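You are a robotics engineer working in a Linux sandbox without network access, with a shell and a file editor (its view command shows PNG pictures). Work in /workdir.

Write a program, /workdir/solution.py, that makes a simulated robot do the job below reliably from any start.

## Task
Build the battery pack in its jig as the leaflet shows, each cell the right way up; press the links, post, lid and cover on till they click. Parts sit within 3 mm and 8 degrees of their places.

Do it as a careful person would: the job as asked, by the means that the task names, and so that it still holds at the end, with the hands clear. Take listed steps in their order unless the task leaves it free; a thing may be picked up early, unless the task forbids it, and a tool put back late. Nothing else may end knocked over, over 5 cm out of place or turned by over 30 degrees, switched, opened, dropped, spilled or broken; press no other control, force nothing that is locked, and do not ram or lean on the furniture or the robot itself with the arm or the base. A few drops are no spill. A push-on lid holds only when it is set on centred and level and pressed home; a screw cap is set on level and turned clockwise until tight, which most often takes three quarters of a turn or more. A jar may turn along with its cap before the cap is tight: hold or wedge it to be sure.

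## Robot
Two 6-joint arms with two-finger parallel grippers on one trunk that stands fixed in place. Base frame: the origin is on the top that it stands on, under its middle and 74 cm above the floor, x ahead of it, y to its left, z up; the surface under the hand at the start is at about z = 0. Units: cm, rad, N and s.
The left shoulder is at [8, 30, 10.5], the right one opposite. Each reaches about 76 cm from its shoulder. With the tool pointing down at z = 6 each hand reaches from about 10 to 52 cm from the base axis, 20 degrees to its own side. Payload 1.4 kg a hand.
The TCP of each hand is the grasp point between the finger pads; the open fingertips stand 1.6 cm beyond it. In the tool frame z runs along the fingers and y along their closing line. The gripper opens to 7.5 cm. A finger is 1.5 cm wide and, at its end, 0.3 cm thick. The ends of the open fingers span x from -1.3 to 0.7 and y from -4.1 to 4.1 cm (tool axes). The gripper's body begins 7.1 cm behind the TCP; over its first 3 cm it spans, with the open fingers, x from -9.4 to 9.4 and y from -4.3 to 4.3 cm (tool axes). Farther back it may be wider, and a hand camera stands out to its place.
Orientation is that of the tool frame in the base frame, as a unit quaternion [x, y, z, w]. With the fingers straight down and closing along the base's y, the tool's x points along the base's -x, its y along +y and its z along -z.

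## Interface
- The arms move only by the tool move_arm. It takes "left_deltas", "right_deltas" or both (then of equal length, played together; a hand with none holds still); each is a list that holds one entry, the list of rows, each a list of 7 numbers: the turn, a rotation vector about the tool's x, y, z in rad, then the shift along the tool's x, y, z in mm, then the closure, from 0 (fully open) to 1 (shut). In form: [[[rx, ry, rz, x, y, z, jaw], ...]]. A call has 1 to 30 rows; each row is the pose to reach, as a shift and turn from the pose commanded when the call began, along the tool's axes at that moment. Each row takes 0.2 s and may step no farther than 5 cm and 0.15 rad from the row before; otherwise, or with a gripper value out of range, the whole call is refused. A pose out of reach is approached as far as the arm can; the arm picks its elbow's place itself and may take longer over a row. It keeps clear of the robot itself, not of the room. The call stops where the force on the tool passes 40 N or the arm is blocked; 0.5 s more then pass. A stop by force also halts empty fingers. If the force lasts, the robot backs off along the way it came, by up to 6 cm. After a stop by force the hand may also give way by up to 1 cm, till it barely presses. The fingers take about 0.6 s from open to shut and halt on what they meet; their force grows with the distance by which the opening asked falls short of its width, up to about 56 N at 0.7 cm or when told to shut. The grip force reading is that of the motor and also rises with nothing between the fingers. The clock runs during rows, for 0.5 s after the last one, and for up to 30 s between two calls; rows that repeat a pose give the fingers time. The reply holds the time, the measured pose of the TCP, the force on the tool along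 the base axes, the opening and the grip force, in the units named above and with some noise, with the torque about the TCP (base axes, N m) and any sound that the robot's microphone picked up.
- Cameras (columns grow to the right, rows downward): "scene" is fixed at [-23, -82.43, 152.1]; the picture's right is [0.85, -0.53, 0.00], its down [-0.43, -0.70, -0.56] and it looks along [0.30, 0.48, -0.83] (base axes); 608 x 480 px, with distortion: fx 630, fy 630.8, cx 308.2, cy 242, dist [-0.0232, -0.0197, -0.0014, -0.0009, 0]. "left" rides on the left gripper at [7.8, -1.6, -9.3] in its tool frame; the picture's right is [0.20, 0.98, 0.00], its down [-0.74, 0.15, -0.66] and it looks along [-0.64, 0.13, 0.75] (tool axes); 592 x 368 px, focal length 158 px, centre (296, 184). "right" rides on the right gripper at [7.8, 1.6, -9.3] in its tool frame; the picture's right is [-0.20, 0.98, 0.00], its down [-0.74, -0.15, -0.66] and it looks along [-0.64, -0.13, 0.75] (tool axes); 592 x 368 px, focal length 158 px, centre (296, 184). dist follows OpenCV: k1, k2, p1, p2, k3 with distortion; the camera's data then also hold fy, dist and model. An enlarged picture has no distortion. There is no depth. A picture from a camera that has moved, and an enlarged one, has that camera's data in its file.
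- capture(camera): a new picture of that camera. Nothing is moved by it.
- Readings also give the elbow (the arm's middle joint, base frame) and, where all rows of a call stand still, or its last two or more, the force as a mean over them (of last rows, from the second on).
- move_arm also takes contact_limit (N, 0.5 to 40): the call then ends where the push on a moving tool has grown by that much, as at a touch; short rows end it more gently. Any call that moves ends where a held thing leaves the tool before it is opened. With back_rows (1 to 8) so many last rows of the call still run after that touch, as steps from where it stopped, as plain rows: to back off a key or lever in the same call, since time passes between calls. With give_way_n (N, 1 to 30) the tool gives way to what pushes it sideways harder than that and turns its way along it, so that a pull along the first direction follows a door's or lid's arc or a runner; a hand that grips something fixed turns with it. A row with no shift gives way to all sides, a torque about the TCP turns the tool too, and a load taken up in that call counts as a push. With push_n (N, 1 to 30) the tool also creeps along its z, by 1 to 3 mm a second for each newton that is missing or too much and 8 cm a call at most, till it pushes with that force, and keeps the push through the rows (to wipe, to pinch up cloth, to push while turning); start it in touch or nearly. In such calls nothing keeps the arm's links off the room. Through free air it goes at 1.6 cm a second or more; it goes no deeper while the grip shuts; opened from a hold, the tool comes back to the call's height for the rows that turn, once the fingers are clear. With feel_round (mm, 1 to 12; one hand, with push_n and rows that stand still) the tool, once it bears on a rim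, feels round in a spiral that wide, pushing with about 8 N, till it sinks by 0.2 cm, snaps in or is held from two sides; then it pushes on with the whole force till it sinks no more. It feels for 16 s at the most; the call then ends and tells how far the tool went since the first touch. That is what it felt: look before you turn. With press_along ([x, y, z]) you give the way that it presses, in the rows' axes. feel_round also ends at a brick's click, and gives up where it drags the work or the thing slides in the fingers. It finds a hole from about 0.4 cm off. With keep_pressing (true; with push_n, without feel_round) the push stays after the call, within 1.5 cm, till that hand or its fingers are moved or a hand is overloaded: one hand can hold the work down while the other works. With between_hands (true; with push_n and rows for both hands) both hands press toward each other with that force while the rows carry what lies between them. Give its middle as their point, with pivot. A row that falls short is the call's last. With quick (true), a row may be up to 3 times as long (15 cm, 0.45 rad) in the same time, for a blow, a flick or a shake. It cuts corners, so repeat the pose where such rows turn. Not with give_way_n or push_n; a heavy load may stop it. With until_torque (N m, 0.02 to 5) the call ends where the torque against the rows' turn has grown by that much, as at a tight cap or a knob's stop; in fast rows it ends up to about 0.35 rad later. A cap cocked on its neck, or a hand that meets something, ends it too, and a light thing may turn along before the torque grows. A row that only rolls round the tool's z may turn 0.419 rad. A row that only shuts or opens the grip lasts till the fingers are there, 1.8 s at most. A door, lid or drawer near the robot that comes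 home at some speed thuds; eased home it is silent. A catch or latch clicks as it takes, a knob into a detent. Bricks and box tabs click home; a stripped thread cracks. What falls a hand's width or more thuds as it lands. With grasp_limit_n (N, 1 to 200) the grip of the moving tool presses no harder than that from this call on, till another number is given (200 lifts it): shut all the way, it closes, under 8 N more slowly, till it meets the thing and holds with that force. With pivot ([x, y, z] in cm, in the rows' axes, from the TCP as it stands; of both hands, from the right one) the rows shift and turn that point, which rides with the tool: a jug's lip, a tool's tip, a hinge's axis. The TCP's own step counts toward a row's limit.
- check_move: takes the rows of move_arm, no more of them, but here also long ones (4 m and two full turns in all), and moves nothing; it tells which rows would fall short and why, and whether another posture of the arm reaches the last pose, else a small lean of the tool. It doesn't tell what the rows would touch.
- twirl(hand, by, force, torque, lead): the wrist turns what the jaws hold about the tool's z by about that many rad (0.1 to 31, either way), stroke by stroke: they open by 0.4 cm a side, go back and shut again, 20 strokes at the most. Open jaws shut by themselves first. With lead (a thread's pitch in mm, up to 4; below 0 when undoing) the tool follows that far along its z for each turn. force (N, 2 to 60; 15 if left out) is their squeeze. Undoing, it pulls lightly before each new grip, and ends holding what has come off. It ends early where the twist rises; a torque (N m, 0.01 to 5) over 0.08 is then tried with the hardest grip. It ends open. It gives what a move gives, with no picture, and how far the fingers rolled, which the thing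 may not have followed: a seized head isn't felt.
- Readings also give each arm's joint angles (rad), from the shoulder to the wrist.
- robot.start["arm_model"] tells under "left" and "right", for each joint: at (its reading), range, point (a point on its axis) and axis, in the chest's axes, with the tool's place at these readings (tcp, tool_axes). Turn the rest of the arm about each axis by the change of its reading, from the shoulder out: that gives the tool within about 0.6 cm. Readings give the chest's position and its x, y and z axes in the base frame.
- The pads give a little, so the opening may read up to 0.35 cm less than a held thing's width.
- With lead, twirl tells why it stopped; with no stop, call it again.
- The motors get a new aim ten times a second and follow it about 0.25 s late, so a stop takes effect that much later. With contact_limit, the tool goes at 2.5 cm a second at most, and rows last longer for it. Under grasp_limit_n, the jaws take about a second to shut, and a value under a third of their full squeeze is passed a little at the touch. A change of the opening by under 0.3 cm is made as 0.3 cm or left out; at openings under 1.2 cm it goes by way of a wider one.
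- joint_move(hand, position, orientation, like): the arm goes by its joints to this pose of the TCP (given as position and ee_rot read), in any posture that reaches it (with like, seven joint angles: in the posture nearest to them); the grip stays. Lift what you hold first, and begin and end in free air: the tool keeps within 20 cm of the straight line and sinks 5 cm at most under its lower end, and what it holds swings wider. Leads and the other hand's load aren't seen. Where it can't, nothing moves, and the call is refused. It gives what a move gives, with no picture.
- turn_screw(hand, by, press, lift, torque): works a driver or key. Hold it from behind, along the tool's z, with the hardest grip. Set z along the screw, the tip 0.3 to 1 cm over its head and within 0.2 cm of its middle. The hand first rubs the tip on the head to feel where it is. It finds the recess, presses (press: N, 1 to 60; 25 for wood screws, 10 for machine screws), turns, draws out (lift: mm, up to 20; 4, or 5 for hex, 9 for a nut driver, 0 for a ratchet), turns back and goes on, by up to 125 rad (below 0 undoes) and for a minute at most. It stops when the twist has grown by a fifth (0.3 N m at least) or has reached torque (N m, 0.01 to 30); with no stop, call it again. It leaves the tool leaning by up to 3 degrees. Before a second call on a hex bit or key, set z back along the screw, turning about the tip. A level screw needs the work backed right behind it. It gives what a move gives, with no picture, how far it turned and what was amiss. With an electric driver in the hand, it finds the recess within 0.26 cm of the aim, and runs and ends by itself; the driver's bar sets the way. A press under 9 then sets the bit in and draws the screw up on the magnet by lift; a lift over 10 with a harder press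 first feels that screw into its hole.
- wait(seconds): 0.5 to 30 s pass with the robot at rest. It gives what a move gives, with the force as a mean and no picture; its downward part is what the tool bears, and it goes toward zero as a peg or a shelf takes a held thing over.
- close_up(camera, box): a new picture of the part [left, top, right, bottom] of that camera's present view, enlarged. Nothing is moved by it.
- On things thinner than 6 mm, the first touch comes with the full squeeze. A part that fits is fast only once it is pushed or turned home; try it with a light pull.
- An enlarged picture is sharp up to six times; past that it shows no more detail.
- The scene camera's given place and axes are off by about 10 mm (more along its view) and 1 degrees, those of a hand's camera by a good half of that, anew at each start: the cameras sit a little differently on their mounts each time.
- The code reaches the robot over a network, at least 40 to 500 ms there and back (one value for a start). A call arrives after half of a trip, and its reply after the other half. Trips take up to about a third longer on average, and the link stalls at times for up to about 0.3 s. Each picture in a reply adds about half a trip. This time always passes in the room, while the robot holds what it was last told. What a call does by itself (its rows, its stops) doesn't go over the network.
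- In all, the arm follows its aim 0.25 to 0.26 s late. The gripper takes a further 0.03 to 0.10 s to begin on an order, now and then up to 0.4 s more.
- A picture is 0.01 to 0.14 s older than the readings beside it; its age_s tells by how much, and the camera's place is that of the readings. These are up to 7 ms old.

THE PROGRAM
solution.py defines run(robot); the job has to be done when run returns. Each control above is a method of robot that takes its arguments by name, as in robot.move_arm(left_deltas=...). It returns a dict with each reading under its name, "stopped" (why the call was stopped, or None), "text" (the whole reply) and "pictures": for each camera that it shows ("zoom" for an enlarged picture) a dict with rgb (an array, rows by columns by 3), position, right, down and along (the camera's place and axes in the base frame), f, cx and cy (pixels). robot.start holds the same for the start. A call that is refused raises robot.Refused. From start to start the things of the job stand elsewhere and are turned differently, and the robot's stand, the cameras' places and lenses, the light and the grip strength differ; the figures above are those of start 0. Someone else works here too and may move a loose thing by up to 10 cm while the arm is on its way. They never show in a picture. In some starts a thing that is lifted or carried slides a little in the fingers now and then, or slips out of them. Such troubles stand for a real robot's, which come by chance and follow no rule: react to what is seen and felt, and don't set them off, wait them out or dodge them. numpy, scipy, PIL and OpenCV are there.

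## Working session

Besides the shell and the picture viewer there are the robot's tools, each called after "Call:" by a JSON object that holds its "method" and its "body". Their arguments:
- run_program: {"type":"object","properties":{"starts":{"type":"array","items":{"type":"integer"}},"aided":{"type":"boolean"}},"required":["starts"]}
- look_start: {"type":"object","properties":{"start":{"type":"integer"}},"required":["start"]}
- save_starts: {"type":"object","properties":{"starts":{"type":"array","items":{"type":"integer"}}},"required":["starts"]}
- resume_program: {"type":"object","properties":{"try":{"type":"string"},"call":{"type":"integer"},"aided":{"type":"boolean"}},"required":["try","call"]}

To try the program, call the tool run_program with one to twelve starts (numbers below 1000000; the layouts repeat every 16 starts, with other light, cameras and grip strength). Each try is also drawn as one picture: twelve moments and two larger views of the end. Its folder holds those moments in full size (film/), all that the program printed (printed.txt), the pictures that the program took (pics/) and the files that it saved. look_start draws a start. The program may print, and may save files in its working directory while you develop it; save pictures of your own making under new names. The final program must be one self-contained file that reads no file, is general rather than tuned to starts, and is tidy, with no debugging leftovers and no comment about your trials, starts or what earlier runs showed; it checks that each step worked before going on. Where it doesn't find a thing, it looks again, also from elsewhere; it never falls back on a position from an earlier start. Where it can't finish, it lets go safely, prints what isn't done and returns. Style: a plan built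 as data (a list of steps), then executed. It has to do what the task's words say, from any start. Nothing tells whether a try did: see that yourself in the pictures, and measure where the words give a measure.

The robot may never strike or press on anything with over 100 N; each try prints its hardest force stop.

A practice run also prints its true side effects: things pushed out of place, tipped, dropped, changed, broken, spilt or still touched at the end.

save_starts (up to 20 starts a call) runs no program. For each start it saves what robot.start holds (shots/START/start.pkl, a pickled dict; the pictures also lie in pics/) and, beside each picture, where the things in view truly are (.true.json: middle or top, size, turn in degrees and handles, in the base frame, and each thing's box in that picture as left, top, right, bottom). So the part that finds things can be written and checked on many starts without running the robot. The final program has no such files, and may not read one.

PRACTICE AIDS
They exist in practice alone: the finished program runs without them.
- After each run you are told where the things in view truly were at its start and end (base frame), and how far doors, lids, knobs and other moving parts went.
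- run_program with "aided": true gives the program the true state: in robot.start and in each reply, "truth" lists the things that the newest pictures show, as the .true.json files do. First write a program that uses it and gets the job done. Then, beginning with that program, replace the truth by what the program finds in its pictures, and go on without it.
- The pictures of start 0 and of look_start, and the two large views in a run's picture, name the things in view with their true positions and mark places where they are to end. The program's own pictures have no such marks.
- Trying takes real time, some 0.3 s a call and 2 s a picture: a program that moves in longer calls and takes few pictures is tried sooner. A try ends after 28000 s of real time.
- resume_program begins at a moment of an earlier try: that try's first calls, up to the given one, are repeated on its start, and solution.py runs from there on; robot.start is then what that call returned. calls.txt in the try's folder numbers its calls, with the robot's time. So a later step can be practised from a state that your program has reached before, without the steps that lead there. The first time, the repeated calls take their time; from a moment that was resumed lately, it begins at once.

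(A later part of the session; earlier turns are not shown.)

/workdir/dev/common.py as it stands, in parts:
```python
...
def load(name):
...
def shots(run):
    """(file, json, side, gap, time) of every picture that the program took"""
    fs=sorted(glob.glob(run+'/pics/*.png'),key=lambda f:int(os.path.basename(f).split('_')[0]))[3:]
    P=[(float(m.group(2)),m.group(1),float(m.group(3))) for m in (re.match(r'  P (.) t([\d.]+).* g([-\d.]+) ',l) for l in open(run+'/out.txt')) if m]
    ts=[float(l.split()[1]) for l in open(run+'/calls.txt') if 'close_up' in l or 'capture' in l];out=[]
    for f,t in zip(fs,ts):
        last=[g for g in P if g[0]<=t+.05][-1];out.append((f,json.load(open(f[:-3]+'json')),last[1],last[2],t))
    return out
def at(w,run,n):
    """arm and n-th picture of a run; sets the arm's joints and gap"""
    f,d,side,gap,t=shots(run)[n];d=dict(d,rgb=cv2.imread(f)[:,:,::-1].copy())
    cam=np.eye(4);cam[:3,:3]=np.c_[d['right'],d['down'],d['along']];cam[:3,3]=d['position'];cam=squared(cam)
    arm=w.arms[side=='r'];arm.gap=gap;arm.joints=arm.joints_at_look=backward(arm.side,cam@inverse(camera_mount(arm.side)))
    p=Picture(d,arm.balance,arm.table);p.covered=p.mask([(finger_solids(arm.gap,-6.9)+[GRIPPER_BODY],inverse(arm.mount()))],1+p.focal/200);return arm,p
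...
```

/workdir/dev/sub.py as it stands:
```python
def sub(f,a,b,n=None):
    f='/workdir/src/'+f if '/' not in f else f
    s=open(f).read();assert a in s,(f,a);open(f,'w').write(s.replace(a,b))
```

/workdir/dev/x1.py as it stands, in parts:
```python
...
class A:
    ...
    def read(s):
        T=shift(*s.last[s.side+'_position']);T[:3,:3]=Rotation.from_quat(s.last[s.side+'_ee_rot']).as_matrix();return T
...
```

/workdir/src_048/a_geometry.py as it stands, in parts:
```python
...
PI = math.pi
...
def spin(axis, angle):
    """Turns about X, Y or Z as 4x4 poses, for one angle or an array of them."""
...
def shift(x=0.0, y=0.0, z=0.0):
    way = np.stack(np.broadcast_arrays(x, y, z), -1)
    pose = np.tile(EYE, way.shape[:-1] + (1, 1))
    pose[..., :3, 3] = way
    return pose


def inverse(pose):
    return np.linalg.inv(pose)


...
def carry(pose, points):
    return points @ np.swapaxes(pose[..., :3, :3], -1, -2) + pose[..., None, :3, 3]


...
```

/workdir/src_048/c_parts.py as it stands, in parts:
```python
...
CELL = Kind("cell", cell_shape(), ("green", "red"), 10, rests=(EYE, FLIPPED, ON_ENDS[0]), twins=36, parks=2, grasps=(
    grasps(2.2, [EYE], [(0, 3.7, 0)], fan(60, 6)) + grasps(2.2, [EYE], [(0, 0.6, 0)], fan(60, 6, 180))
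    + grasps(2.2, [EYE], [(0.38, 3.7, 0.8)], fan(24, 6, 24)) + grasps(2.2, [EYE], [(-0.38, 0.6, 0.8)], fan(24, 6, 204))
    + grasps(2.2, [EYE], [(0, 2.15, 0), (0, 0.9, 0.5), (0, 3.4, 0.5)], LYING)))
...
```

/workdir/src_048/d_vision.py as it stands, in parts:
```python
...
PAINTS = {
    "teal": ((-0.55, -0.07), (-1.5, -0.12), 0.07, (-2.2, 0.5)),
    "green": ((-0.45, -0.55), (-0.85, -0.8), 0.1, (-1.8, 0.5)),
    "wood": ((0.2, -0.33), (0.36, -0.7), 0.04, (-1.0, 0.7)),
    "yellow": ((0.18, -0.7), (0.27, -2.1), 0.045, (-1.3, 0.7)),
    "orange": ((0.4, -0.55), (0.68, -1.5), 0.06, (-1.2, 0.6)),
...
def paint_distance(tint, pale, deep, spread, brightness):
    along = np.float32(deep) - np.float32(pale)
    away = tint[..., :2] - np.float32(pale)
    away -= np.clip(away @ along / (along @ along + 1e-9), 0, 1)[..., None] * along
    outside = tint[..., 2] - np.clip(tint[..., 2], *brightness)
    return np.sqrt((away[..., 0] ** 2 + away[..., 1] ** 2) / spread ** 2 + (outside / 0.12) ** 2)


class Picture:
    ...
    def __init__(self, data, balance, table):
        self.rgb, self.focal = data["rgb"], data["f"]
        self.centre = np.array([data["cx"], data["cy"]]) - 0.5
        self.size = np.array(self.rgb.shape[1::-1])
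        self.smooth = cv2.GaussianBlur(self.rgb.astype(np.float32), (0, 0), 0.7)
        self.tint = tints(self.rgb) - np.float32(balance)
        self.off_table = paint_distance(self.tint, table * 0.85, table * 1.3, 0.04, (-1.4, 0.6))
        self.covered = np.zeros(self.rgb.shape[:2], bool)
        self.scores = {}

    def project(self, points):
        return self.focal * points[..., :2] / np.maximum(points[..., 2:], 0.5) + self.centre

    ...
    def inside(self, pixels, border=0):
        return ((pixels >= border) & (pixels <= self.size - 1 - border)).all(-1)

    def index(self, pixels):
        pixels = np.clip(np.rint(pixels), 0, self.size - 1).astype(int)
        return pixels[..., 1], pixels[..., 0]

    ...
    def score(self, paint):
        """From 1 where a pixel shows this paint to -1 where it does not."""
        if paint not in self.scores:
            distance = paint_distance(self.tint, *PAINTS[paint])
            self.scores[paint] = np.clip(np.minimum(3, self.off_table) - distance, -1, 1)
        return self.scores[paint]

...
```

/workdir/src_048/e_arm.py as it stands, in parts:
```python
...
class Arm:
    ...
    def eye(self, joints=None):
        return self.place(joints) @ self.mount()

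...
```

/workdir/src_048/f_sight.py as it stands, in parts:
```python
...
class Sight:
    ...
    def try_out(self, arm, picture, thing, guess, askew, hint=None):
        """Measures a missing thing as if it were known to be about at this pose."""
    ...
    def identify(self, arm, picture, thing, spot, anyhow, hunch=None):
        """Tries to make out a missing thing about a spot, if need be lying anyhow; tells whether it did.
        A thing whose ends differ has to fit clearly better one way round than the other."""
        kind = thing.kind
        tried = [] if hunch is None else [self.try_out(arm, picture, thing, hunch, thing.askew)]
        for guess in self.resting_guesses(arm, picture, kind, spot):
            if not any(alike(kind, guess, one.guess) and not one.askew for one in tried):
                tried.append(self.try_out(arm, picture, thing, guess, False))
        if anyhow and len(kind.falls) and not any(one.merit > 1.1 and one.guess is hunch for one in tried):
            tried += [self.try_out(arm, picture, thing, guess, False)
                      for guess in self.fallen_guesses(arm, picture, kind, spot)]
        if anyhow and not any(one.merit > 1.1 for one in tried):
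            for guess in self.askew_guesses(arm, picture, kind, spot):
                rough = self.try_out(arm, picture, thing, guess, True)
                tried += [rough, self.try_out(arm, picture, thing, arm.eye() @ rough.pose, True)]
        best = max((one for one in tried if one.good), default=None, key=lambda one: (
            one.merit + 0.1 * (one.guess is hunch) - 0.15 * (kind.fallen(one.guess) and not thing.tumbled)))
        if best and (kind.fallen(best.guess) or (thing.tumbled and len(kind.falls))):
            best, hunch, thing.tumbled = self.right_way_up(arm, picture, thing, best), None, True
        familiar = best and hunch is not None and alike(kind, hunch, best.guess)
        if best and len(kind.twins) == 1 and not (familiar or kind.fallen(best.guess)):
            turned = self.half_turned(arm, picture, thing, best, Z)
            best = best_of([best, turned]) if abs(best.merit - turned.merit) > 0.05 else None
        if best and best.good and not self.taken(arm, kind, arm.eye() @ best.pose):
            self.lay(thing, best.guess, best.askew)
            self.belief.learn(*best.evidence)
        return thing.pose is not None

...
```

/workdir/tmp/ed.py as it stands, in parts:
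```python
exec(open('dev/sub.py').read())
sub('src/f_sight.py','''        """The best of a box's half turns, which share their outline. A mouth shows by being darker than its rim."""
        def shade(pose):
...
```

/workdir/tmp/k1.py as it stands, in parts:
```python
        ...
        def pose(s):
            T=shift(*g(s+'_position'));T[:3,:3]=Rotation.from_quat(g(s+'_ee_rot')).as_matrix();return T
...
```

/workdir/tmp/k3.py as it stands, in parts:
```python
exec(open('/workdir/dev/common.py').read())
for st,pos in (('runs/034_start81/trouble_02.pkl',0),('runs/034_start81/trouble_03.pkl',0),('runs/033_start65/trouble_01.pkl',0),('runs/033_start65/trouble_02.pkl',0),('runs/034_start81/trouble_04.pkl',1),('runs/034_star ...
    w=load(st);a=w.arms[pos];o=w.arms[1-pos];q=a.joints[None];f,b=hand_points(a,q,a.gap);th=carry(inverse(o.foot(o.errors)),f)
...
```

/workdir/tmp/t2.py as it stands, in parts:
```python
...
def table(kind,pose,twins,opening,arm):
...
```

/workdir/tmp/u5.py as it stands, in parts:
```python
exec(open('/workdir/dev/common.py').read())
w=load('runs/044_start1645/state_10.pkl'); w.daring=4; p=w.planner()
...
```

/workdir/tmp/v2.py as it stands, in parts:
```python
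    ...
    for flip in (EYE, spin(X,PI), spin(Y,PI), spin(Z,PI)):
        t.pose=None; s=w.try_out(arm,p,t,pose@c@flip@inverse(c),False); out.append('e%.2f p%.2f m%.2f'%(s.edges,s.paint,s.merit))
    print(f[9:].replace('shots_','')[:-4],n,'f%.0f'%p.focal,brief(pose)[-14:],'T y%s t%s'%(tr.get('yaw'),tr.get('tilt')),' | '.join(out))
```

```bash
cd /workdir && cat src/c_parts.py; cat src/b_shapes.py
```

```text
# ---------------------------------------------------------------- the parts

HOLES = [((column - 2) * 2.7, row * 1.3) for column in range(5) for row in (1, -1)]
LINK_FINS = [(-1.35, 1.3), (-1.35, -1.3), (4.05, 1.3), (4.05, -1.3)]
POST_FIN, SENSOR_HOLE = (-5.4, 0.0), (1.35, 0.0)
POCKETS = [(4.2 * column, y) for column in range(-2, 3) for y in (-2.7, 2.7)]
COVER_MOUTH = slab(2.53, 3.13, 0.53, [(0, 0.12), (0, 0.36)])


def base_shape():
    fin = block((-0.125, 0.125, -0.5, 0.5, 3.0), (-0.125, 0.125, -0.5, 0.5, 5.2), (-0.075, 0.075, -0.45, 0.45, 5.4))
    fins = [shift(*at) for at in LINK_FINS] + [shift(*POST_FIN) @ spin(Z, PI / 2)]
    labels = [spin(Z, turn) @ shift(2.484 * k, -2.8) @ spin(X, PI / 2) for k in range(-2, 3) for turn in (0, PI)]
    return Shape(Solid("teal", slab(13.9, 5.6, 0.92, plain(0.16, 2.47)), creases=True),
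                 Solid("teal", slab(13.5, 5.2, 0.7, plain(2.47, 3.0)), creases=True, foot=False),
                 Solid("yellow", box(-7.7, -6.85, -0.7, 0.7, 0.2, 2.0), creases=True),
                 *[Solid("teal", carry(pose, fin), foot=False) for pose in fins],
                 *[Mark("teal", rod(1.162, plain(2.96), *at)) for at in HOLES],
                 Mark("teal", rod(0.442, plain(2.96), *SENSOR_HOLE)),
                 *[Mark("any", carry(pose, box(-1, 1, 1.28, 2.07, 0))) for pose in labels])


def jig_shape():
    def rail(paint, turn, start, end, inner):
        levels = [(start, end, inner + cut, inner + 0.81, z) for cut, z in ((0, 0.4), (0, 1.2), (0.2, 1.4))]
        return Solid(paint, carry(spin(Z, turn), block(*levels)), creases=True)
    return Shape(Solid("steel", slab(19.55, 8.77, 0.48, plain(0.23, 0.36))), Solid("any", box(-1, 1, -1, 1, 0, 0.23)),
                 rail("steel", 0, -6, 6, 2.855), rail("steel", PI, -6, 6, 2.855), rail("steel", -PI / 2, -2.8, 2.8, 7),
                 rail("yellow", PI / 2, 0.8, 2.8, 7), rail("yellow", PI / 2, -2.8, -0.8, 7),
                 *[Solid("any", rod(0.48, plain(0.5, 0.8), x, y, sides=6)) for x in (-8.9, 8.9) for y in (-3.41, 3.41)])


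def rack_shape():
    return Shape(Solid("wood", slab(20.8, 9.2, 0.42, plain(0, 1.25)), creases=True),
                 *[Solid("any", box(x - 0.8, x + 0.8, -0.88, 0.88, 0, 0.15)) for x in (-11.2, 11.2)],
                 *[Mark("any", rod(1.195, plain(1.25), *at)) for at in POCKETS])


def stand_shape():
    return Shape(Solid("wood", slab(3.22, 3.22, 0.42, plain(0, 1.45)), creases=True),
                 Solid("metal", box(-3.2, 3.2, -0.88, 0.88, 0, 0.12)), Mark("any", rod(0.477, plain(1.45))),
                 *[Solid("any", rod(0.47, plain(0.22, 0.55), x, sides=6)) for x in (-2.5, 2.5)])


def sensor_shape():
    return Shape(Solid("shiny", rod(0.4, [(0, 0.08), (0.08, 0), (2.9, 0)]), creases=True),
                 Solid("white", rod(0.4, [(2.9, 0), (4.12, 0), (4.2, 0.08)]), foot=False))


def cell_shape():
    return Shape(Solid("green", rod(1.12, [(0, 0.05), (0.05, 0), (3.38, 0)]), top=False),
                 Solid("red", rod(1.122, plain(3.38, 4.1)), creases=True),
                 Solid("green", rod(1.12, [(4.1, 0), (4.23, 0), (4.28, 0.08)]), foot=False),
                 Mark("red", rod(0.977, plain(4.29))), Mark("metal", rod(0.49, plain(4.29))),
                 Mark("metal", rod(0.94, plain(0))[:, ::-1]))


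def link_shape():
    return Shape(Solid("orange", slab(4.4, 1.6, 0.5, [(0, 0), (0.9, 0), (0.94, 0.04)])),
                 Mark("any", box(-0.156, 0.156, -0.537, 0.537, 0.94)),
                 *[Mark("metal", box(x - 0.796, x + 0.796, -0.398, 0.398, 0.98)) for x in (-1.2, 1.2)])


def post_shape():
    contacts = [spin(Z, turn) @ shift(y=-1.3) @ spin(X, PI / 2) for turn in (0, PI)]
    return Shape(Solid("black", slab(2.02, 2.59, 0.34, [(1.0, 0), (4.39, 0), (4.6, 0.21)]), foot=False),
                 Solid("black", slab(1.78, 3.42, 0.13, plain(0, 0.97), y=0.48)),
                 Solid("red", slab(1.78, 0.97, 0.15, plain(0, 0.95), y=-1.7)),
                 Mark("red", box(-0.745, 0.745, -1.02, -0.075, 4.6)),
                 *[Mark("any", carry(pose, box(-0.45, 0.45, 2.69, 4.21, 0))) for pose in contacts])


def lid_shape():
    return Shape(Solid("teal", slab(14.1, 5.75, 0.93, [(0, 0), (3.45, 0), (3.6, 0.15)])),
                 Mark("hole", box(-6.46, -4.38, -1.32, 1.32, 3.6)),
                 Mark("teal", slab(14.0, 5.68, 0.87, plain(0))[:, ::-1]))


def cover_shape():
    return Shape(Solid("yellow", slab(2.53, 3.13, 0.53, [(0, 0), (2.08, 0), (2.2, 0.12)])),
                 Mark("yellow", slab(2.1, 2.7, 0.3, plain(0))[:, ::-1]))


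def finger_solids(gap, root=-4.0):
    """Both fingers at this opening, in the tool's axes, from the tips back to the given z."""
    tip, waist = np.array([-0.58, 0.65, 0, 0.285, 1.6]), np.array([-2.85, 0.7, 0.06, 0.73, -1.14])
    back = waist + np.array([0.9, -0.035, -0.067, -0.38, 1]) * (root - waist[4])
    solids = []
    for outlines, top in ((block(back, waist), False), (block(waist, tip), True)):
        outlines = outlines + [0, gap / 2, 0]
        solids += [Solid("black", side, foot=False, top=top) for side in (outlines, outlines[:, ::-1] * [1, -1, 1])]
    return solids


GRIPPER_BODY = Solid("black", box(-9.4, 0.9, -4.3, 4.3, -12.0, -6.9))


@dataclass
class Grasp:
    """Where the tool stands in a part's own axes, how wide the part is there, and how poor a hold it is."""
    pose: np.ndarray
    width: float
    cost: float


def grasps(width, frames, pads, leans, short=0.0):
    """Grasps across the y of some frames in a part, with the pads at (x, z, cost) or that much short of it,
    leaning by some degrees."""
    tool = DOWN @ shift(z=-1.0 - short)
    return [Grasp(frame @ shift(x, 0, z) @ spin(Y, math.radians(lean)) @ tool, width, cost)
            for frame in frames for x, z, cost in pads for lean in leans]


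def fan(degrees, step, about=0):
    return about + np.arange(-degrees, degrees + 1, step)


def righting_grasps(size_x, size_y, size_z):
    """Grasps that take a long box from its back or side onto its end, and from there onto its bottom."""
    flanks = [shift(z=size_z / 2) @ spin(X, turn) @ frame for turn in (PI / 2, -PI / 2) for frame in BOTH]
    return [grasp for end in (1, -1) for grasp in (
        grasps(size_z, flanks, [(end * (size_x / 2 - 0.6), size_y / 2 - 0.9, 2)], end * fan(30, 15, 30))
        + grasps(size_y, BOTH, [(end * (size_x / 2 - 1.7), size_z - 1.2, 2)], end * fan(7, 7, 45))
        + grasps(size_y, BOTH, [(end * (size_x / 2 - 1.7), 1.2, 2)], end * fan(24, 12, 156)))]


@dataclass(eq=False)
class Kind:
    """A sort of thing: the paints that give it away, the ways it rests on a table, the turns about its z that
    leave it the same, and the grasps that hold it. The first few rests (parks) will do for setting it down.
    Its falls are the rests that it only gets into by mishap; let go tilted by up to its give, it comes to rest."""
    name: str
    shape: Shape
    clues: tuple = ()
    count: int = 1
    rests: tuple = (EYE,)
    twins: int = 1
    grasps: tuple = ()
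    parks: int = 1
    falls: tuple = ()
    give: float = 0.0

    def __post_init__(self):
        self.paint, self.round = self.shape.solids[0].paint, self.twins > 2
        self.twins = spin(Z, np.arange(self.twins) * 2 * PI / self.twins)
        rests, usual = np.array([*self.rests, *self.falls]), len(self.rests)
        corners = carry(rests, self.shape.corners)
        middles = carry(rests, self.shape.middle[None])[:, 0]
        self.rests = shift(-middles[:, X], -middles[:, Y], -corners[..., Z].min(1)) @ rests
        self.lies, self.falls = self.turned(self.rests[:usual]), self.turned(self.rests[usual:])
        fingers = {width: Shape(*finger_solids(width + 0.4)).spots for width in {grasp.width for grasp in self.grasps}}
        self.grasps = [grasp for grasp in self.grasps if not any(
            solid.contains(carry(grasp.pose, fingers[grasp.width]), 0.15).any() for solid in self.shape.solids)]

    def fallen(self, pose):
        return len(self.falls) > 0 and pose[Z, Z] < 0.5

    def turned(self, rests):
        """Rests at each heading that looks different, in steps of 30 degrees."""
        return np.array([spin(Z, step * PI / 6) @ rest for rest in rests for step in range(12)
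                         if step * len(self.twins) < 12 or abs(rest[Z, Z]) < 0.5]).reshape(-1, 4, 4)


BOTH, ACROSS = spin(Z, [0, PI]), spin(Z, [PI / 2, -PI / 2])
FLIPPED, ON_ENDS, ON_SIDES = spin(X, PI), spin(Y, [PI / 2, -PI / 2]), spin(X, [PI / 2, -PI / 2])
ROUND_THE_BACK = fan(130, 10, 180)
JIG = Kind("jig", jig_shape(), ("steel",))
RACK = Kind("rack", rack_shape(), ("wood",), twins=2)
STAND = Kind("sensor stand", stand_shape(), ("wood",), twins=2)
BASE = Kind("base", base_shape(), ("teal",), falls=(FLIPPED, *ON_SIDES, ON_ENDS[0]), grasps=(
    grasps(5.6, BOTH, [(x, z, abs(x) / 4 + z - 2) for x in fan(4, 2) for z in (2.0, 2.3)], fan(30, 10))
    + righting_grasps(13.9, 5.6, 3.0)))
LID = Kind("lid", lid_shape(), ("teal",), falls=(FLIPPED, *ON_SIDES, *ON_ENDS), grasps=(
    grasps(5.75, BOTH, [(x, 2.2, abs(x) / 3) for x in fan(4, 2)], fan(30, 10)) + righting_grasps(14.1, 5.75, 3.6)))
COVER = Kind("cover", cover_shape(), ("yellow",), twins=2, falls=(FLIPPED, ON_SIDES[0], ON_ENDS[0]), give=0.35, grasps=[
    grasp for width, frames in ((3.13, [EYE]), (2.53, ACROSS[:1])) for grasp in (
        grasps(width, frames, [(0, 1.3, 0)], fan(40, 10)) + grasps(width, frames, [(0, 1.15, 1.0)], ROUND_THE_BACK))])
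LINK = Kind("link", link_shape(), ("orange", "wood"), 4, twins=2, falls=(FLIPPED, ON_SIDES[0]), give=0.35, grasps=(
    grasps(1.6, [EYE], [(0, 1.0, 0), (0, 1.12, 0.8)], fan(45, 5))
    + grasps(1.6, [EYE], [(0, 0, 1.0)], fan(30, 15, 180))
    + grasps(4.4, ACROSS[:1], [(0, 1.0, 1.0), (0, 1.12, 1.8)], fan(40, 10))
    + grasps(4.4, ACROSS[:1], [(0, 0.47, 2.0)], ROUND_THE_BACK, short=0.6)))
STEEP = np.array([40, 45, 50, 55, 60, 70, 80, 90, 100, 110, 120, 130])
POST = Kind("post", post_shape(), ("black",), rests=(EYE, *ON_ENDS), parks=3, grasps=(
    grasps(2.6, BOTH, [(0, 3.3, 0)], fan(30, 10)) + grasps(2.0, ACROSS, [(0, 3.3, 0)], fan(30, 10))
    + [grasp for side in (1, -1) for grasp in grasps(2.6, BOTH, [(0.25 * side, 3.4, 0.2)], side * STEEP)
       + grasps(4.4, BOTH, [(0.25 * side, 0.5, 1.0)], side * STEEP[4:])]))
LYING = np.array([-105, -90, -75, 75, 90, 105])
CELL = Kind("cell", cell_shape(), ("green", "red"), 10, rests=(EYE, FLIPPED, ON_ENDS[0]), twins=36, parks=2, grasps=(
    grasps(2.2, [EYE], [(0, 3.7, 0)], fan(60, 6)) + grasps(2.2, [EYE], [(0, 0.6, 0)], fan(60, 6, 180))
    + grasps(2.2, [EYE], [(0.38, 3.7, 0.8)], fan(24, 6, 24)) + grasps(2.2, [EYE], [(-0.38, 0.6, 0.8)], fan(24, 6, 204))
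    + grasps(2.2, [EYE], [(0, 2.15, 0), (0, 0.9, 0.5), (0, 3.4, 0.5)], LYING)))
SENSOR = Kind("sensor", sensor_shape(), ("white",), rests=(EYE, ON_ENDS[0]), twins=36, grasps=(
    grasps(0.8, [EYE], [(0, 3.5, 0)], fan(30, 6))
    + [grasp for side in (1, -1) for grasp in grasps(0.8, [EYE], [(0.45 * side, 3.5, 1.0)], side * STEEP[:5])]))
KINDS = (JIG, RACK, BASE, LID, STAND, COVER, LINK, POST, CELL, SENSOR)


# ---------------------------------------------------------------- shapes

def slab(size_x, size_y, radius, levels, x=0.0, y=0.0):
    """Outlines of a rounded box, one for each level (height, inset)."""
    arc = (np.arange(4)[:, None] + np.linspace(0, 1, 5)).ravel() * PI / 2
    corners = np.repeat([[1, 1], [-1, 1], [-1, -1], [1, -1]], 5, 0) * [size_x / 2 - radius, size_y / 2 - radius]
    return np.array([np.c_[corners + [x, y] + (radius - inset) * np.c_[np.cos(arc), np.sin(arc)], np.full(20, z)]
                     for z, inset in levels])


def rod(radius, levels, x=0.0, y=0.0, sides=32):
    arc = (np.arange(sides) + 0.5) * 2 * PI / sides
    ring = np.c_[np.cos(arc), np.sin(arc)] * 1.003
    return np.array([np.c_[[x, y] + (radius - inset) * ring, np.full(sides, z)] for z, inset in levels])


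def block(*levels):
    """Rectangular outlines, one for each level (x0, x1, y0, y1, height)."""
    return np.array([[[x1, y1, z], [x0, y1, z], [x0, y0, z], [x1, y0, z]] for x0, x1, y0, y1, z in levels], float)


def box(x0, x1, y0, y1, *heights):
    return block(*[(x0, x1, y0, y1, z) for z in heights])


def plain(*heights):
    return [(z, 0.0) for z in heights]


def facing(outline):
    centred = outline - outline.mean(0)
    return unit(np.cross(centred, np.roll(centred, -1, 0)).sum(0))


@dataclass
class Solid:
    """A convex body through a stack of outlines; without foot or top, that outline draws no edge."""
    paint: str
    outlines: np.ndarray
    creases: bool = False
    foot: bool = True
    top: bool = True

    def __post_init__(self):
        here, ahead = self.outlines, np.roll(self.outlines, -1, 1)
        self.walls = unit(np.cross(ahead[:-1] - here[:-1] + ahead[1:] - here[1:], here[1:] - here[:-1]))
        self.up = facing(here[0])
        self.normals = np.r_[self.walls.reshape(-1, 3), [-self.up, self.up]]
        self.depths = (self.normals * np.r_[here[:-1].reshape(-1, 3), here[[0, -1], 0]]).sum(1)
        self.corners = here.reshape(-1, 3)

    def edges(self):
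        """Rows of start, end, the normals on both sides, and whether it shows as a crease."""
        here, ahead = self.outlines, np.roll(self.outlines, -1, 1)
        cap = np.tile(self.up, (1, here.shape[1], 1))
        faces = np.concatenate([-cap, self.walls, cap])
        level = np.dstack([here, ahead, faces[:-1], faces[1:]])[1 - self.foot:len(here) - 1 + self.top]
        rising = np.dstack([here[:-1], here[1:], np.roll(self.walls, 1, 1), self.walls])
        rows = np.concatenate([level, rising]).reshape(-1, 12)
        return np.c_[rows, ((rows[:, 6:9] * rows[:, 9:]).sum(1) < 0.87) & self.creases]

    def triangles(self):
        here, ahead = self.outlines, np.roll(self.outlines, -1, 1)
        hubs = np.broadcast_to(here.mean(1, keepdims=True), here.shape)
        sets = [(here[:-1], ahead[:-1], ahead[1:]), (here[:-1], ahead[1:], here[1:]),
                (hubs[0], ahead[0], here[0]), (hubs[-1], here[-1], ahead[-1])]
        return np.concatenate([np.stack(corners, -2).reshape(-1, 3, 3) for corners in sets])

    def contains(self, points, margin=0.0):
        return (points @ self.normals.T < self.depths + margin).all(-1)

    def hides(self, points, eye, margin):
        room = self.depths + margin - points @ self.normals.T
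        rate = (eye - points) @ self.normals.T
        with np.errstate(all="ignore"):
            reach = room / rate
        enter, leave = np.where(rate < 0, reach, -1).max(1), np.where(rate > 0, reach, 1).min(1)
        return (enter < leave) & (leave * length(eye - points) > 0.03)


@dataclass
class Mark:
    """A flat convex patch: a label, or the mouth of a hole."""
    paint: str
    outline: np.ndarray

    def __post_init__(self):
        self.outline = self.outline.reshape(-1, 3)
        self.up = facing(self.outline)

    def edges(self):
        ups = np.tile(self.up, (len(self.outline), 2))
        return np.c_[self.outline, np.roll(self.outline, -1, 0), ups, np.ones(len(ups))]

    def covers(self, points):
        inward = np.cross(self.up, np.roll(self.outline, -1, 0) - self.outline)
        inside = (points @ inward.T > (inward * self.outline).sum(1)).all(1)
        return inside & (np.abs((points - self.outline[0]) @ self.up) < 0.1)


def scatter(triangles, count):
    """Evenly spread points on triangles, with their normals, triangle numbers and area each."""
    across = np.cross(triangles[:, 1] - triangles[:, 0], triangles[:, 2] - triangles[:, 0])
    total = np.cumsum(length(across) / 2)
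    index = np.searchsorted(total, (np.arange(count) + 0.5) / count * total[-1])
    u, v = np.sqrt(np.arange(count) * 0.7548777 % 1), np.arange(count) * 0.5698403 % 1
    points = np.einsum("kn,nkj->nj", [1 - u, u * (1 - v), u * v], triangles[index])
    return points, unit(across)[index], index, total[-1] / count


class Shape:
    """What a thing looks like: its edges, and spots of paint all over its surface."""

    def __init__(self, *pieces):
        self.solids = [piece for piece in pieces if isinstance(piece, Solid)]
        self.edges = np.concatenate([piece.edges() for piece in pieces])
        self.corners = np.concatenate([solid.corners for solid in self.solids])
        self.middle = (self.corners.min(0) + self.corners.max(0)) / 2
        self.radius = length(self.corners - self.middle).max()
        triangles = [solid.triangles() for solid in self.solids]
        spots, normals, index, self.spot_area = scatter(np.concatenate(triangles), int(300 + 130 * self.radius))
        paints = np.repeat([solid.paint for solid in self.solids], [len(t) for t in triangles]).astype(object)[index]
        for piece in pieces:
            if isinstance(piece, Mark):
                paints[piece.covers(spots)] = piece.paint
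        shown = ~np.any([solid.contains(spots + 0.02 * normals) for solid in self.solids], 0) & (paints != "any")
        self.spots, self.normals, self.paints = spots[shown], normals[shown], paints[shown]

    def hides(self, points, eye, margin=-0.015):
        """Which points this shape hides from the eye, all in its own axes."""
        near = length(np.cross(unit(points - eye), self.middle - eye)) < self.radius + 1
        hidden = np.zeros(len(points), bool)
        if near.any():
            hidden[near] = np.any([solid.hides(points[near], eye, margin) for solid in self.solids], 0)
        return hidden
```

```bash
cd /workdir && cat src/e_arm.py; cat src/a_geometry.py | head -40
```

```text
# ---------------------------------------------------------------- arms and things

# An arm's errors, as likely sizes: its foot's pose, joint offsets, play, the TCP, the camera's mount.
FOOT, OFFSETS, PLAY, TIP, MOUNT = slice(0, 6), slice(6, 12), slice(12, 18), slice(18, 21), slice(21, 27)
ARM_DOUBT = np.r_[[0.02] * 3, [0.7] * 3, [0.03] * 6, 0.0025, [0.0015] * 2, [0.003] * 3, 0.08, 0.02, 0.08,
                  [0.006] * 3, [0.55] * 3]
# How far each joint trails its command, and a stir in the plane that swells and dies away.
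FRICTION = np.array([4, 13, 6.5, 3.5, 4, 5.5]) / 1000
STIR = np.sin(np.linspace(0.4, PI, 17)) * np.array([np.cos(1.15 * np.arange(17)), np.sin(1.15 * np.arange(17))])


class Arm:
    """One arm. Poses given to it are true poses; it turns them into the robot's own by its errors."""

    def __init__(self, robot, side):
        self.robot, self.side = robot, side
        self.errors, self.slots = np.zeros(len(ARM_DOUBT)), None
        self.closure, self.clicked, self.held, self.width = 0.0, False, None, 0.0
        self.balance = self.table = None
        self.note(robot.start)
        self.aim = self.joints_at_look = self.joints

    def note(self, reply):
        pose = shift(*reply[self.side + "_position"])
        pose[:3, :3] = Rotation.from_quat(reply[self.side + "_ee_rot"]).as_matrix()
        self.joints = backward(self.side, pose)
        self.gap, self.force = reply[self.side + "_finger_gap"], np.array(reply[self.side + "_ft_force"])

    def dropped(self):
        return self.held is not None and self.gap < 0.4

    def correct(self, step):
        self.errors += step

    def foot(self, errors):
        return shoulder(self.side) @ nudge(errors[..., FOOT]) @ inverse(shoulder(self.side))

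    def axis(self):
        return (self.foot(self.errors) @ shoulder(self.side))[:2, 3]

    def place(self, joints=None, errors=None):
        """The true pose of the tool."""
        joints = self.joints if joints is None else joints
        errors = self.errors if errors is None else errors
        tool = forward(self.side, joints + errors[..., OFFSETS] + errors[..., PLAY])
        return self.foot(errors) @ tool @ shift(*errors[..., TIP].T)

    def distance(self, pose):
        """How far the tool is from a pose; height counts less."""
        return length((self.place() - pose)[:3, 3] * [1, 1, 0.45])

    def mount(self, errors=None):
        return camera_mount(self.side) @ nudge((self.errors if errors is None else errors)[..., MOUNT])

    def eye(self, joints=None):
        return self.place(joints) @ self.mount()

    def joints_for(self, poses):
        own = inverse(self.foot(self.errors)) @ poses @ shift(*-self.errors[TIP])
        return backward(self.side, own) - self.errors[OFFSETS] - self.errors[PLAY]

    def play(self, rows, **options):
        """Commands rows of joint angles; tells whether it got to the end without a touch."""
        for first in range(0, len(rows), 30):
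            some = rows[first:first + 30]
            steps = offset(forward(self.side, self.aim), forward(self.side, some)) * [1, 1, 1, 10, 10, 10]
            deltas = [step + [self.closure] for step in steps.tolist()]
            try:
                reply = self.robot.move_arm(**{self.side + "_deltas": [deltas]}, **options)
            except self.robot.Refused as refusal:
                raise Trouble(refusal) from None
            self.note(reply)
            self.clicked |= any(sound in reply["text"].partition("heard:")[2] for sound in ("click", "snap"))
            stopped, short = reply["stopped"] or "", " short" in reply["text"]
            self.aim = self.joints if stopped or short else some[-1]
            if "as much as was asked" in stopped:
                return False
            if stopped or self.dropped():
                raise Trouble(stopped or f"the {self.held.kind.name} has left the fingers")
            if short and self.distance(self.place(some[-1])) > 1:
                raise Trouble("the arm fell short")
        return True

    def spaced(self, path, pace):
        """Rows along a path of joint angles (a function of 0 to 1), easing in and out."""
        for count in itertools.count(2):
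            share = np.linspace(0, 1, count)
            rows = path((share - 0.1 * np.sin(2 * PI * share))[:, None])
            poses = forward(self.side, rows)
            steps = offset(poses[:-1], poses[1:])
            if length(steps[:, :3]).max() < 0.11 and length(steps[:, 3:]).max() < pace:
                return rows[1:]

    def line(self, joints, pose, pace):
        start = self.place(joints)
        step = offset(start, pose)
        return self.spaced(lambda share: self.joints_for(start @ nudge(share * step)), pace)

    def lead(self, rows, free=True, **options):
        """Moves through rows with each joint's command ahead of it by its friction. In free air, what
        is left over at the end tells how far the arm stands off its command."""
        if np.abs(self.aim - self.joints).max() > 0.04:
            self.relax()
        ahead, commands = self.aim - self.joints, []
        for before, row in zip([self.joints, *rows], rows):
            ahead = np.clip(ahead + 5 * (row - before), -FRICTION, FRICTION)
            commands.append(row + ahead)
        arrived = self.play(np.array(commands), **options)
        if arrived and free:
            self.aim = self.aim + 0.6 * (self.joints - rows[-1])
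        return arrived

    def follow(self, stations):
        """Goes by the joints from station to station."""
        self.lead(np.concatenate([self.spaced(lambda share: start + share * (end - start), 3.6)
                                  for start, end in zip([self.joints, *stations], stations)]))

    def slide(self, pose, pace=1.0, **options):
        """Goes in a straight line; tells whether it got there."""
        return self.lead(self.line(self.joints, pose, pace), **options)

    def feel_down(self, pose):
        """Goes down to a pose, unless it touches something; a first light touch may be no more than friction."""
        return any(self.slide(pose, contact_limit=limit) or self.place()[Z, 3] - pose[Z, 3] < 0.4
                   for limit in (9, 12, 15))

    def reach(self, pose, within):
        """Goes to a pose, and again while it is farther off than that; tells whether it came near."""
        for _ in range(4):
            if self.distance(pose) > within:
                self.slide(pose)
        return self.distance(pose) < 2 * within

    def rise(self, height):
        self.slide(shift(z=height) @ self.place())

    def lean(self, pose, stir=0.0):
        """Aims at a pose beyond what the tool touches, and stirs round it that far."""
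        rows = self.line(self.aim, pose, 0.4)
        self.play(np.r_[rows, self.joints_for(shift(*stir * STIR) @ pose)] if stir else rows)

    def relax(self):
        start, end = self.aim, self.joints
        self.play(self.spaced(lambda share: start + share * (end - start), 1.0))

    def open_to(self, gap):
        closure = float(np.clip(1 - gap / FULL_GAP, 0, 1))
        if closure != self.closure:
            self.closure = closure
            self.play(self.aim[None])


class Thing:
    """A thing on the bench. Its pose is in its holder's axes (a hand, or the thing that it is built
    onto), or the table's; it is None while the thing has to be looked for. A thing that has fallen has
    tumbled; if it fell onto others, it lies askew."""

    def __init__(self, kind):
        self.kind, self.shape = kind, kind.shape
        self.pose = self.holder = self.slots = None
        self.askew = self.tumbled = False

    @property
    def loose(self):
        return bool(self.kind.grasps) and self.holder is None

    def place(self):
        return self.pose if self.holder is None else self.holder.place() @ self.pose

    def middle(self):
        return carry(self.place(), self.shape.middle[None])[0]

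    def correct(self, step):
        if self.pose is not None:
            self.pose = self.pose @ nudge(step)


def doubt(pose, turns, shifts):
    """The spread of a pose in its own axes, for likely turns and shifts along the axes that it is given in."""
    back = np.kron(np.eye(2), pose[:3, :3].T) * np.r_[turns, shifts]
    return back @ back.T


class Belief:
    """A Kalman filter over the errors of the arms and the poses of the things."""

    def __init__(self, arms, things):
        self.members, size = [*arms, *things], 0
        for member in self.members:
            count = len(ARM_DOUBT) if member in arms else 6
            member.slots, size = np.arange(size, size + count), size + count
        self.spread = np.zeros((size, size))
        for arm in arms:
            self.restart(arm, np.diag(ARM_DOUBT ** 2))

    def restart(self, member, spread):
        self.spread[member.slots] = self.spread[:, member.slots] = 0
        self.loosen(member, spread)

    def loosen(self, member, spread):
        self.spread[np.ix_(member.slots, member.slots)] += spread

    def forget_play(self, arm):
        """The farther an arm has gone since its last look, the less is known about its play."""
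        way = length(arm.joints - arm.joints_at_look)
        kept = 0.85 * math.exp(-way / 0.4) if way > 1e-4 else 1.0
        slots, arm.joints_at_look = arm.slots[PLAY], arm.joints
        arm.errors[PLAY] *= kept
        self.spread[slots] *= kept
        self.spread[:, slots] *= kept
        self.spread[slots, slots] += (1 - kept ** 2) * ARM_DOUBT[PLAY] ** 2

    def expect(self, arm, thing):
        """The thing's pose for the arm's camera, how that hangs on the state, and its spread."""
        tiny, world = 1e-5, thing.place()
        seen = inverse(arm.eye()) @ world
        errors = arm.errors + tiny * np.eye(len(ARM_DOUBT))
        tools = arm.place() if thing.holder is arm else arm.place(errors=errors)
        slopes = np.zeros((6, len(self.spread)))
        slopes[:, arm.slots] = offset(seen, inverse(tools @ arm.mount(errors)) @ world).T / tiny
        member = thing
        while isinstance(member, Thing) and member.slots is not None:
            place = member.place()
            slopes[:, member.slots] = offset(world, place @ nudge(tiny * np.eye(6)) @ inverse(place) @ world).T / tiny
            member = member.holder
        radius, sight = thing.shape.radius, inverse(seen)[:3, 3] - thing.shape.middle
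        spread = slopes @ self.spread @ slopes.T + np.diag([(0.001 + 0.01 / radius) ** 2] * 3 + [1e-4] * 3)
        spread[3:, 3:] += np.outer(sight, sight) * (0.0005 + 0.008 / radius) ** 2
        return seen, slopes, spread

    def learn(self, slopes, spread, step, information):
        prior = np.linalg.inv(spread)
        gain = self.spread @ slopes.T @ prior
        self.spread -= gain @ (spread - np.linalg.inv(prior + information)) @ gain.T
        self.spread = (self.spread + self.spread.T) / 2
        for member in self.members:
            member.correct(gain[member.slots] @ step)
"""Builds the battery pack in its jig.

The hand cameras find the parts by colour and measure them by fitting edge
models. One Kalman filter holds the poses of the parts together with the errors
of both arms. A planner picks arm and grasp for each step of PLAN, with a stop on
the table where a part has to be turned or handed on. Units: cm, rad, N.
"""
import contextlib
import copy
import itertools
import math
from dataclasses import dataclass

import cv2
import numpy as np
from scipy.spatial.transform import Rotation

cv2.setNumThreads(1)
PI = math.pi
X, Y, Z = range(3)
EYE = np.eye(4)


class Trouble(Exception):
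    """A move did not go as it should."""


class Hopeless(Exception):
    """The job cannot be finished."""


# ---------------------------------------------------------------- geometry

def spin(axis, angle):
    """Turns about X, Y or Z as 4x4 poses, for one angle or an array of them."""
    angle = np.asarray(angle, float)
    pose = np.tile(EYE, angle.shape + (1, 1))
    i, j = (axis + 1) % 3, (axis + 2) % 3
    pose[..., i, i] = pose[..., j, j] = np.cos(angle)
    pose[..., j, i] = np.sin(angle)
```

```bash
cd /workdir && cat > tmp/m1.py <<'EOF'
exec(open('dev/common.py').read())
run='runs/048_start1661'
for t0,t1 in ((529.9,536),(537.5,540.4),(933.4,940),(950.3,955)):
    w=load(run+'/trouble_01.pkl')
    for n,(f,d,side,gap,t) in enumerate(shots(run)):
        if t0<=t<=t1 and 'zoom' in f:
            arm,p=at(w,run,n)
            c=[x for x in w.things if x.kind is CELL and x.holder in w.arms][0] if any(x.holder in w.arms for x in w.things) else c
            for a in w.arms: a.held=None
            c.holder=None;c.pose=None;w.at_work=True
            spot=np.array([45.2,-19.3,1.1]) if t<900 else np.array([14.8,1.5,1.1])
            px=p.project(carry(inverse(arm.eye()),spot[None]))[0]
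            if not p.inside(px,40): continue
            guess=shift(43.1,-19.15,1.12)@spin(Z,math.radians(-7))@spin(Y,PI/2) if t<900 else shift(14.8,-.58,1.12)@spin(Z,PI/2)@spin(Y,PI/2)
            s=w.try_out(arm,p,c,guess,False)
            sh=c.shape;vis=(sh.paints=='metal')&((carry(s.pose,sh.spots)*(sh.normals@s.pose[:3,:3].T)).sum(1)<0)
            ix=p.index(p.project(carry(s.pose,sh.spots[vis])))
            print(n,t,side,'e%.2f p%.2f'%(s.edges,s.paint),vis.sum(),'off_table',np.percentile(p.off_table[ix],[10,50,90]) if vis.any() else '', 'tint',np.median(p.tint[ix],0) if vis.any() else '','table',arm.table)
EOF
python3 tmp/m1.py
```

```text
Traceback (most recent call last):
  File "/workdir/tmp/m1.py", line 7, in <module>
    arm,p=at(w,run,n)
          ~~^^^^^^^^^
  File "<string>", line 63, in at
NameError: name 'squared' is not defined
```

```bash
cd /workdir && grep -n "squared" -r tools.py dev/*.py src/*.py | head -5; cat >> dev/common.py <<'EOF'
def squared(T):
    T=T.copy();u,_,v=np.linalg.svd(T[:3,:3]);T[:3,:3]=u@v;return T
EOF
python3 tmp/m1.py
```

```text
dev/common.py:63:    cam=np.eye(4);cam[:3,:3]=np.c_[d['right'],d['down'],d['along']];cam[:3,3]=d['position'];cam=squared(cam)
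dev/common.py:71:        v=carry(inverse(arm.eye(backward(arm.side,squared(cam)@inverse(camera_mount(arm.side))))),np.array([point],float))[0]
dev/fr2.py:11:    P=shift(*d['position']);P[:3,:3]=np.c_[d['right'],d['down'],d['along']];return squared(P)
dev/x1.py:34:                C=shift(*p['position']);C[:3,:3]=np.c_[p['right'],p['down'],p['along']];C=squared(C)@inverse(camera_mount(side))
145 530.6 r e0.84 p0.05 32 off_table [0.132 0.498 4.131] tint [-0.257 -0.141 -0.558] table [-0.225 -0.139]
147 538.0 r e0.82 p-0.14 32 off_table [0.081 0.575 1.229] tint [-0.214 -0.135 -0.732] table [-0.225 -0.139]
148 538.8 r e0.85 p-0.19 32 off_table [0.087 0.448 4.041] tint [-0.246 -0.136 -0.79 ] table [-0.225 -0.139]
217 934.1 r e0.86 p-0.15 32 off_table [0.271 1.136 1.669] tint [-0.177 -0.142 -0.9  ] table [-0.225 -0.139]
218 934.9 r e0.92 p-0.20 32 off_table [0.083 0.591 1.965] tint [-0.207 -0.135 -0.975] table [-0.225 -0.139]
220 950.8 l e0.82 p0.51 9 off_table [ 0.952  7.252 11.004] tint [ 0.097 -0.147 -1.099] table [-0.225 -0.141]
```

```bash
cd /workdir && cat > tmp/e1.py <<'EOF'
exec(open('dev/sub.py').read())
sub('src/d_vision.py','''        """From 1 where a pixel shows this paint to -1 where it does not."""
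        if paint not in self.scores:
            distance = paint_distance(self.tint, *PAINTS[paint])
            self.scores[paint] = np.clip(np.minimum(3, self.off_table) - distance, -1, 1)
''','''        """From 1 where a pixel shows this paint to -1 where it does not. Bare metal may mirror the table."""
        if paint not in self.scores:
            distance = paint_distance(self.tint, *PAINTS[paint])
            least = np.float32(self.off_table < 3) * (paint == "metal") - 1
            self.scores[paint] = np.clip(np.minimum(3, self.off_table) - distance, least, 1)
''')
sub('src/f_sight.py','''        A thing whose ends differ has to fit clearly better one way round than the other."""
        kind = thing.kind
        tried = [] if hunch is None else [self.try_out(arm, picture, thing, hunch, thing.askew)]
''','''        A sharp outline where it was last seen (the hunch) outweighs odd colours. A thing whose ends
        differ has to fit clearly better one way round than the other."""
        kind = thing.kind
        tried = [] if hunch is None else [self.try_out(arm, picture, thing, hunch, thing.askew)]
        if tried and tried[0].edges > 0.8:
            tried[0].paint = max(tried[0].paint, 0.3)
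''')
EOF
python3 tmp/e1.py && python3 tmp/m1.py; awk 'length>120' src/*.py; ls dev tmp | head -150 | tr '\n' ' '
```

```text
145 530.6 r e0.85 p0.34 32 off_table [0.132 0.498 4.131] tint [-0.256 -0.141 -0.558] table [-0.225 -0.139]
147 538.0 r e0.81 p0.32 32 off_table [0.081 0.575 1.229] tint [-0.214 -0.135 -0.732] table [-0.225 -0.139]
148 538.8 r e0.85 p0.23 32 off_table [0.087 0.448 4.041] tint [-0.247 -0.136 -0.789] table [-0.225 -0.139]
217 934.1 r e0.86 p0.32 32 off_table [0.271 1.136 1.669] tint [-0.177 -0.142 -0.9  ] table [-0.225 -0.139]
218 934.9 r e0.92 p0.26 32 off_table [0.083 0.591 1.965] tint [-0.207 -0.135 -0.975] table [-0.225 -0.139]
220 950.8 l e0.82 p0.52 9 off_table [ 0.952  7.252 11.004] tint [ 0.097 -0.147 -1.099] table [-0.225 -0.141]
dev: after.py chain.py chk.py common.py f1.py fitcell.py fr1.py fr2.py hooks.py ins.py insp.py leaf.py mk.sh mont.py p1.py plan1.py plan2.py rs.py st.sh stage.py sub.py x1.py x2.py x3.py x4.py  tmp: a.png b.png c.png cal10.npy cal10_.npy cal10_b.npy cal10_g.npy cal10_gb.npy cal10_gsb.npy cal10_s.npy calx.npy cover.png e1.py e2.py e3.py e4.py ed.py edit1.py edit2.py f1.pkl f1.py f2.py f3.py fix.py g0.png g1.png g2.png g3.png k1.py k2.py k3.py k4.py lid.png lin.pkl m1.py mounts.pkl o1.txt o2.txt obs10.pkl obs10b.pkl p1.py p2.py p3.py p4.py p_a.txt p_b.txt postpics.pkl postviews.pkl resume.py s1.py s2.py src_before_028 src_before_032 t1.py t2.py t3.py t4.py t5.py t6.py t7.py t8.py t9.py u1.py u2.py u3.py u4.py u5.py v1.py v2.py v3.py v4.py v5.py x10.py x5.py x6.py x7.py x8.py 
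```

```bash
cd /workdir && cat dev/rs.py dev/mk.sh; ls runs/048_start1661/*.pkl; awk '$2>505 && $2<530' runs/048_start1661/calls.txt | cut -c1-100
```

```text
"""rs.py RUN INDEX : builds solution.py that resumes after PLAN[INDEX] (-1: after the survey) and prints the call to resume from"""
import sys,re,os,base64,zlib
run,idx=sys.argv[1],int(sys.argv[2])
data=open(run+('/state_%02d.pkl'%idx if idx>=0 else '/state.pkl'),'rb').read()
names=['base into','heat sensor']+['plus-up cell %d'%i for i in range(1,6)]+['minus-up cell %d'%i for i in range(1,6)]+['link %d'%i for i in range(1,5)]+['terminal','lid','contact']
t=None
for l in open(run+'/out.txt'):
    m=re.match(r'  P . t([\d.]+)',l)
    if m: t=float(m.group(1))
    if l.startswith('ACCOMPLISH '+names[idx] if idx>=0 else 'BEGIN'): break
calls=[l.split() for l in open(run+'/calls.txt') if 'move_arm' in l]
c=min(calls,key=lambda c:abs(float(c[1])-t))
open('/workdir/tmp/resume.py','w').write('''
import base64, zlib
def _begin(w):
    st = pickle.loads(zlib.decompress(base64.b64decode(%r)))
    for a, d in zip(w.arms, st['arms']): d.pop('robot'); a.__dict__.update(d)
    w.belief.spread = st['spread']; w.ground.heights = st['heights']
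    for t, (p, h) in zip(w.things, st['things']):
        t.pose = p; t.holder = None if h is None else (w.arms if h[0] == 'arm' else w.things)[h[1]]
    dbg('BEGIN')
Builder.begin = _begin
PLAN[:] = PLAN[%d:]
'''%(base64.b64encode(zlib.compress(data)),idx+1))
os.system('/workdir/dev/mk.sh dev/hooks.py tmp/resume.py '+' '.join(sys.argv[3:]));print('call',c,t)
#!/bin/bash
cd /workdir; cat src/?_*.py "$@" > solution.py; python3 -c "
import time;t=time.time();exec(compile(''.join(open(f).read() for f in sorted(__import__('glob').glob('/workdir/src/?_*.py'))),'s','exec'));print('import %.1fs'%(time.time()-t))"; python3 -m py_compile solution.py; date
runs/048_start1661/state.pkl
runs/048_start1661/state_00.pkl
runs/048_start1661/state_01.pkl
runs/048_start1661/state_02.pkl
runs/048_start1661/state_03.pkl
runs/048_start1661/state_04.pkl
runs/048_start1661/state_05.pkl
runs/048_start1661/state_06.pkl
runs/048_start1661/state_07.pkl
runs/048_start1661/state_08.pkl
runs/048_start1661/state_09.pkl
runs/048_start1661/state_10.pkl
runs/048_start1661/trouble_01.pkl
runs/048_start1661/trouble_02.pkl
runs/048_start1661/trouble_03.pkl
379 505.1 s move_arm
380 505.9 s move_arm
381 506.0 s close_up
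382 506.6 s close_up
383 508.0 s move_arm
384 512.7 s move_arm
385 513.5 s move_arm
386 513.6 s capture
387 514.2 s close_up
388 515.5 s move_arm
389 517.5 s move_arm
390 518.5 s move_arm
391 520.1 s move_arm
392 520.2 s close_up
393 524.0 s move_arm
394 524.9 s move_arm
395 525.7 s move_arm
396 527.8 s move_arm
397 527.9 s capture
398 529.9 s move_arm
```

```bash
cd /workdir && sed -i "s/^    dbg('BEGIN')/    w.at_work = True; dbg('BEGIN')/" dev/rs.py && python3 dev/rs.py runs/048_start1661 10
```

```text
import 0.8s
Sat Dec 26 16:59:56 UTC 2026
call ['380', '505.9', 's', 'move_arm'] 505.9
```

Call:
{"method": "resume_program", "body": {"try": "048_start1661", "call": 380}}

```text
start 1661: the program ran to its end; ended at 960 s after 326 calls; force stops 0; side effects: none; picture: runs/049_start1661/film.png
truly, at the start (base frame, cm): pack base middle [44.0, -22.7, 2.7], turned 2.0 degrees; green cell middle [17.7, 4.5, 2.2], turned 34.0 degrees; green cell middle [31.4, -8.4, 2.5], turned -81.0 degrees; green cell middle [30.8, -4.3, 2.5], turned -81.0 degrees; green cell middle [32.1, -12.6, 2.5], turned -81.0 degrees; green cell middle [32.7, -16.7, 2.5], turned -81.0 degrees; green cell middle [35.5, 0.7, 2.5], turned -81.0 degrees; green cell middle [44.0, -11.1, 2.2], turned 102.0 degrees; green cell middle [36.1, -3.4, 2.5], turned -81.0 degrees; green cell middle [37.4, -11.7, 2.5], turned -81.0 degrees; green cell middle [38.1, -15.9, 2.5], turned -81.0 degrees; heat sensor middle [50.2, -45.9, 2.4], turned -81.0 degrees; cell link middle [40.5, -56.8, 0.5], turned 20.0 degrees; cell link middle [32.1, -58.2, 0.5], turned 46.0 degrees; cell link middle [48.8, -61.9, 0.5], turned -57.0 degrees; cell link middle [42.3, -66.6, 0.5], turned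 95.0 degrees
truly, at the end (base frame, cm): pack base middle [33.0, -33.1, 3.1], turned -81.0 degrees; terminal post middle [32.2, -28.1, 7.3], turned -81.0 degrees; pack lid middle [33.1, -33.4, 4.6], turned -81.0 degrees; contact cover middle [32.2, -28.1, 8.8], turned -81.0 degrees; cam spring middle [29.2, 32.7, 0.9], turned -81.0 degrees; vane rotor middle [37.4, 35.1, 4.4], turned -81.0 degrees; drive anvil middle [38.3, 29.1, 4.3], turned 9.0 degrees; hammer case middle [26.0, 17.6, 4.1], turned -81.0 degrees; hammer pin middle [39.2, 23.7, 1.7], turned -81.0 degrees; hammer pin middle [39.8, 20.0, 1.7], turned -81.0 degrees; leaflet middle [57.2, 53.4, 13.3], turned -81.0 degrees; leaflet middle [66.6, -29.3, 13.3], turned -81.0 degrees
lid: the lid does not go home
lid: the lid does not go home
```

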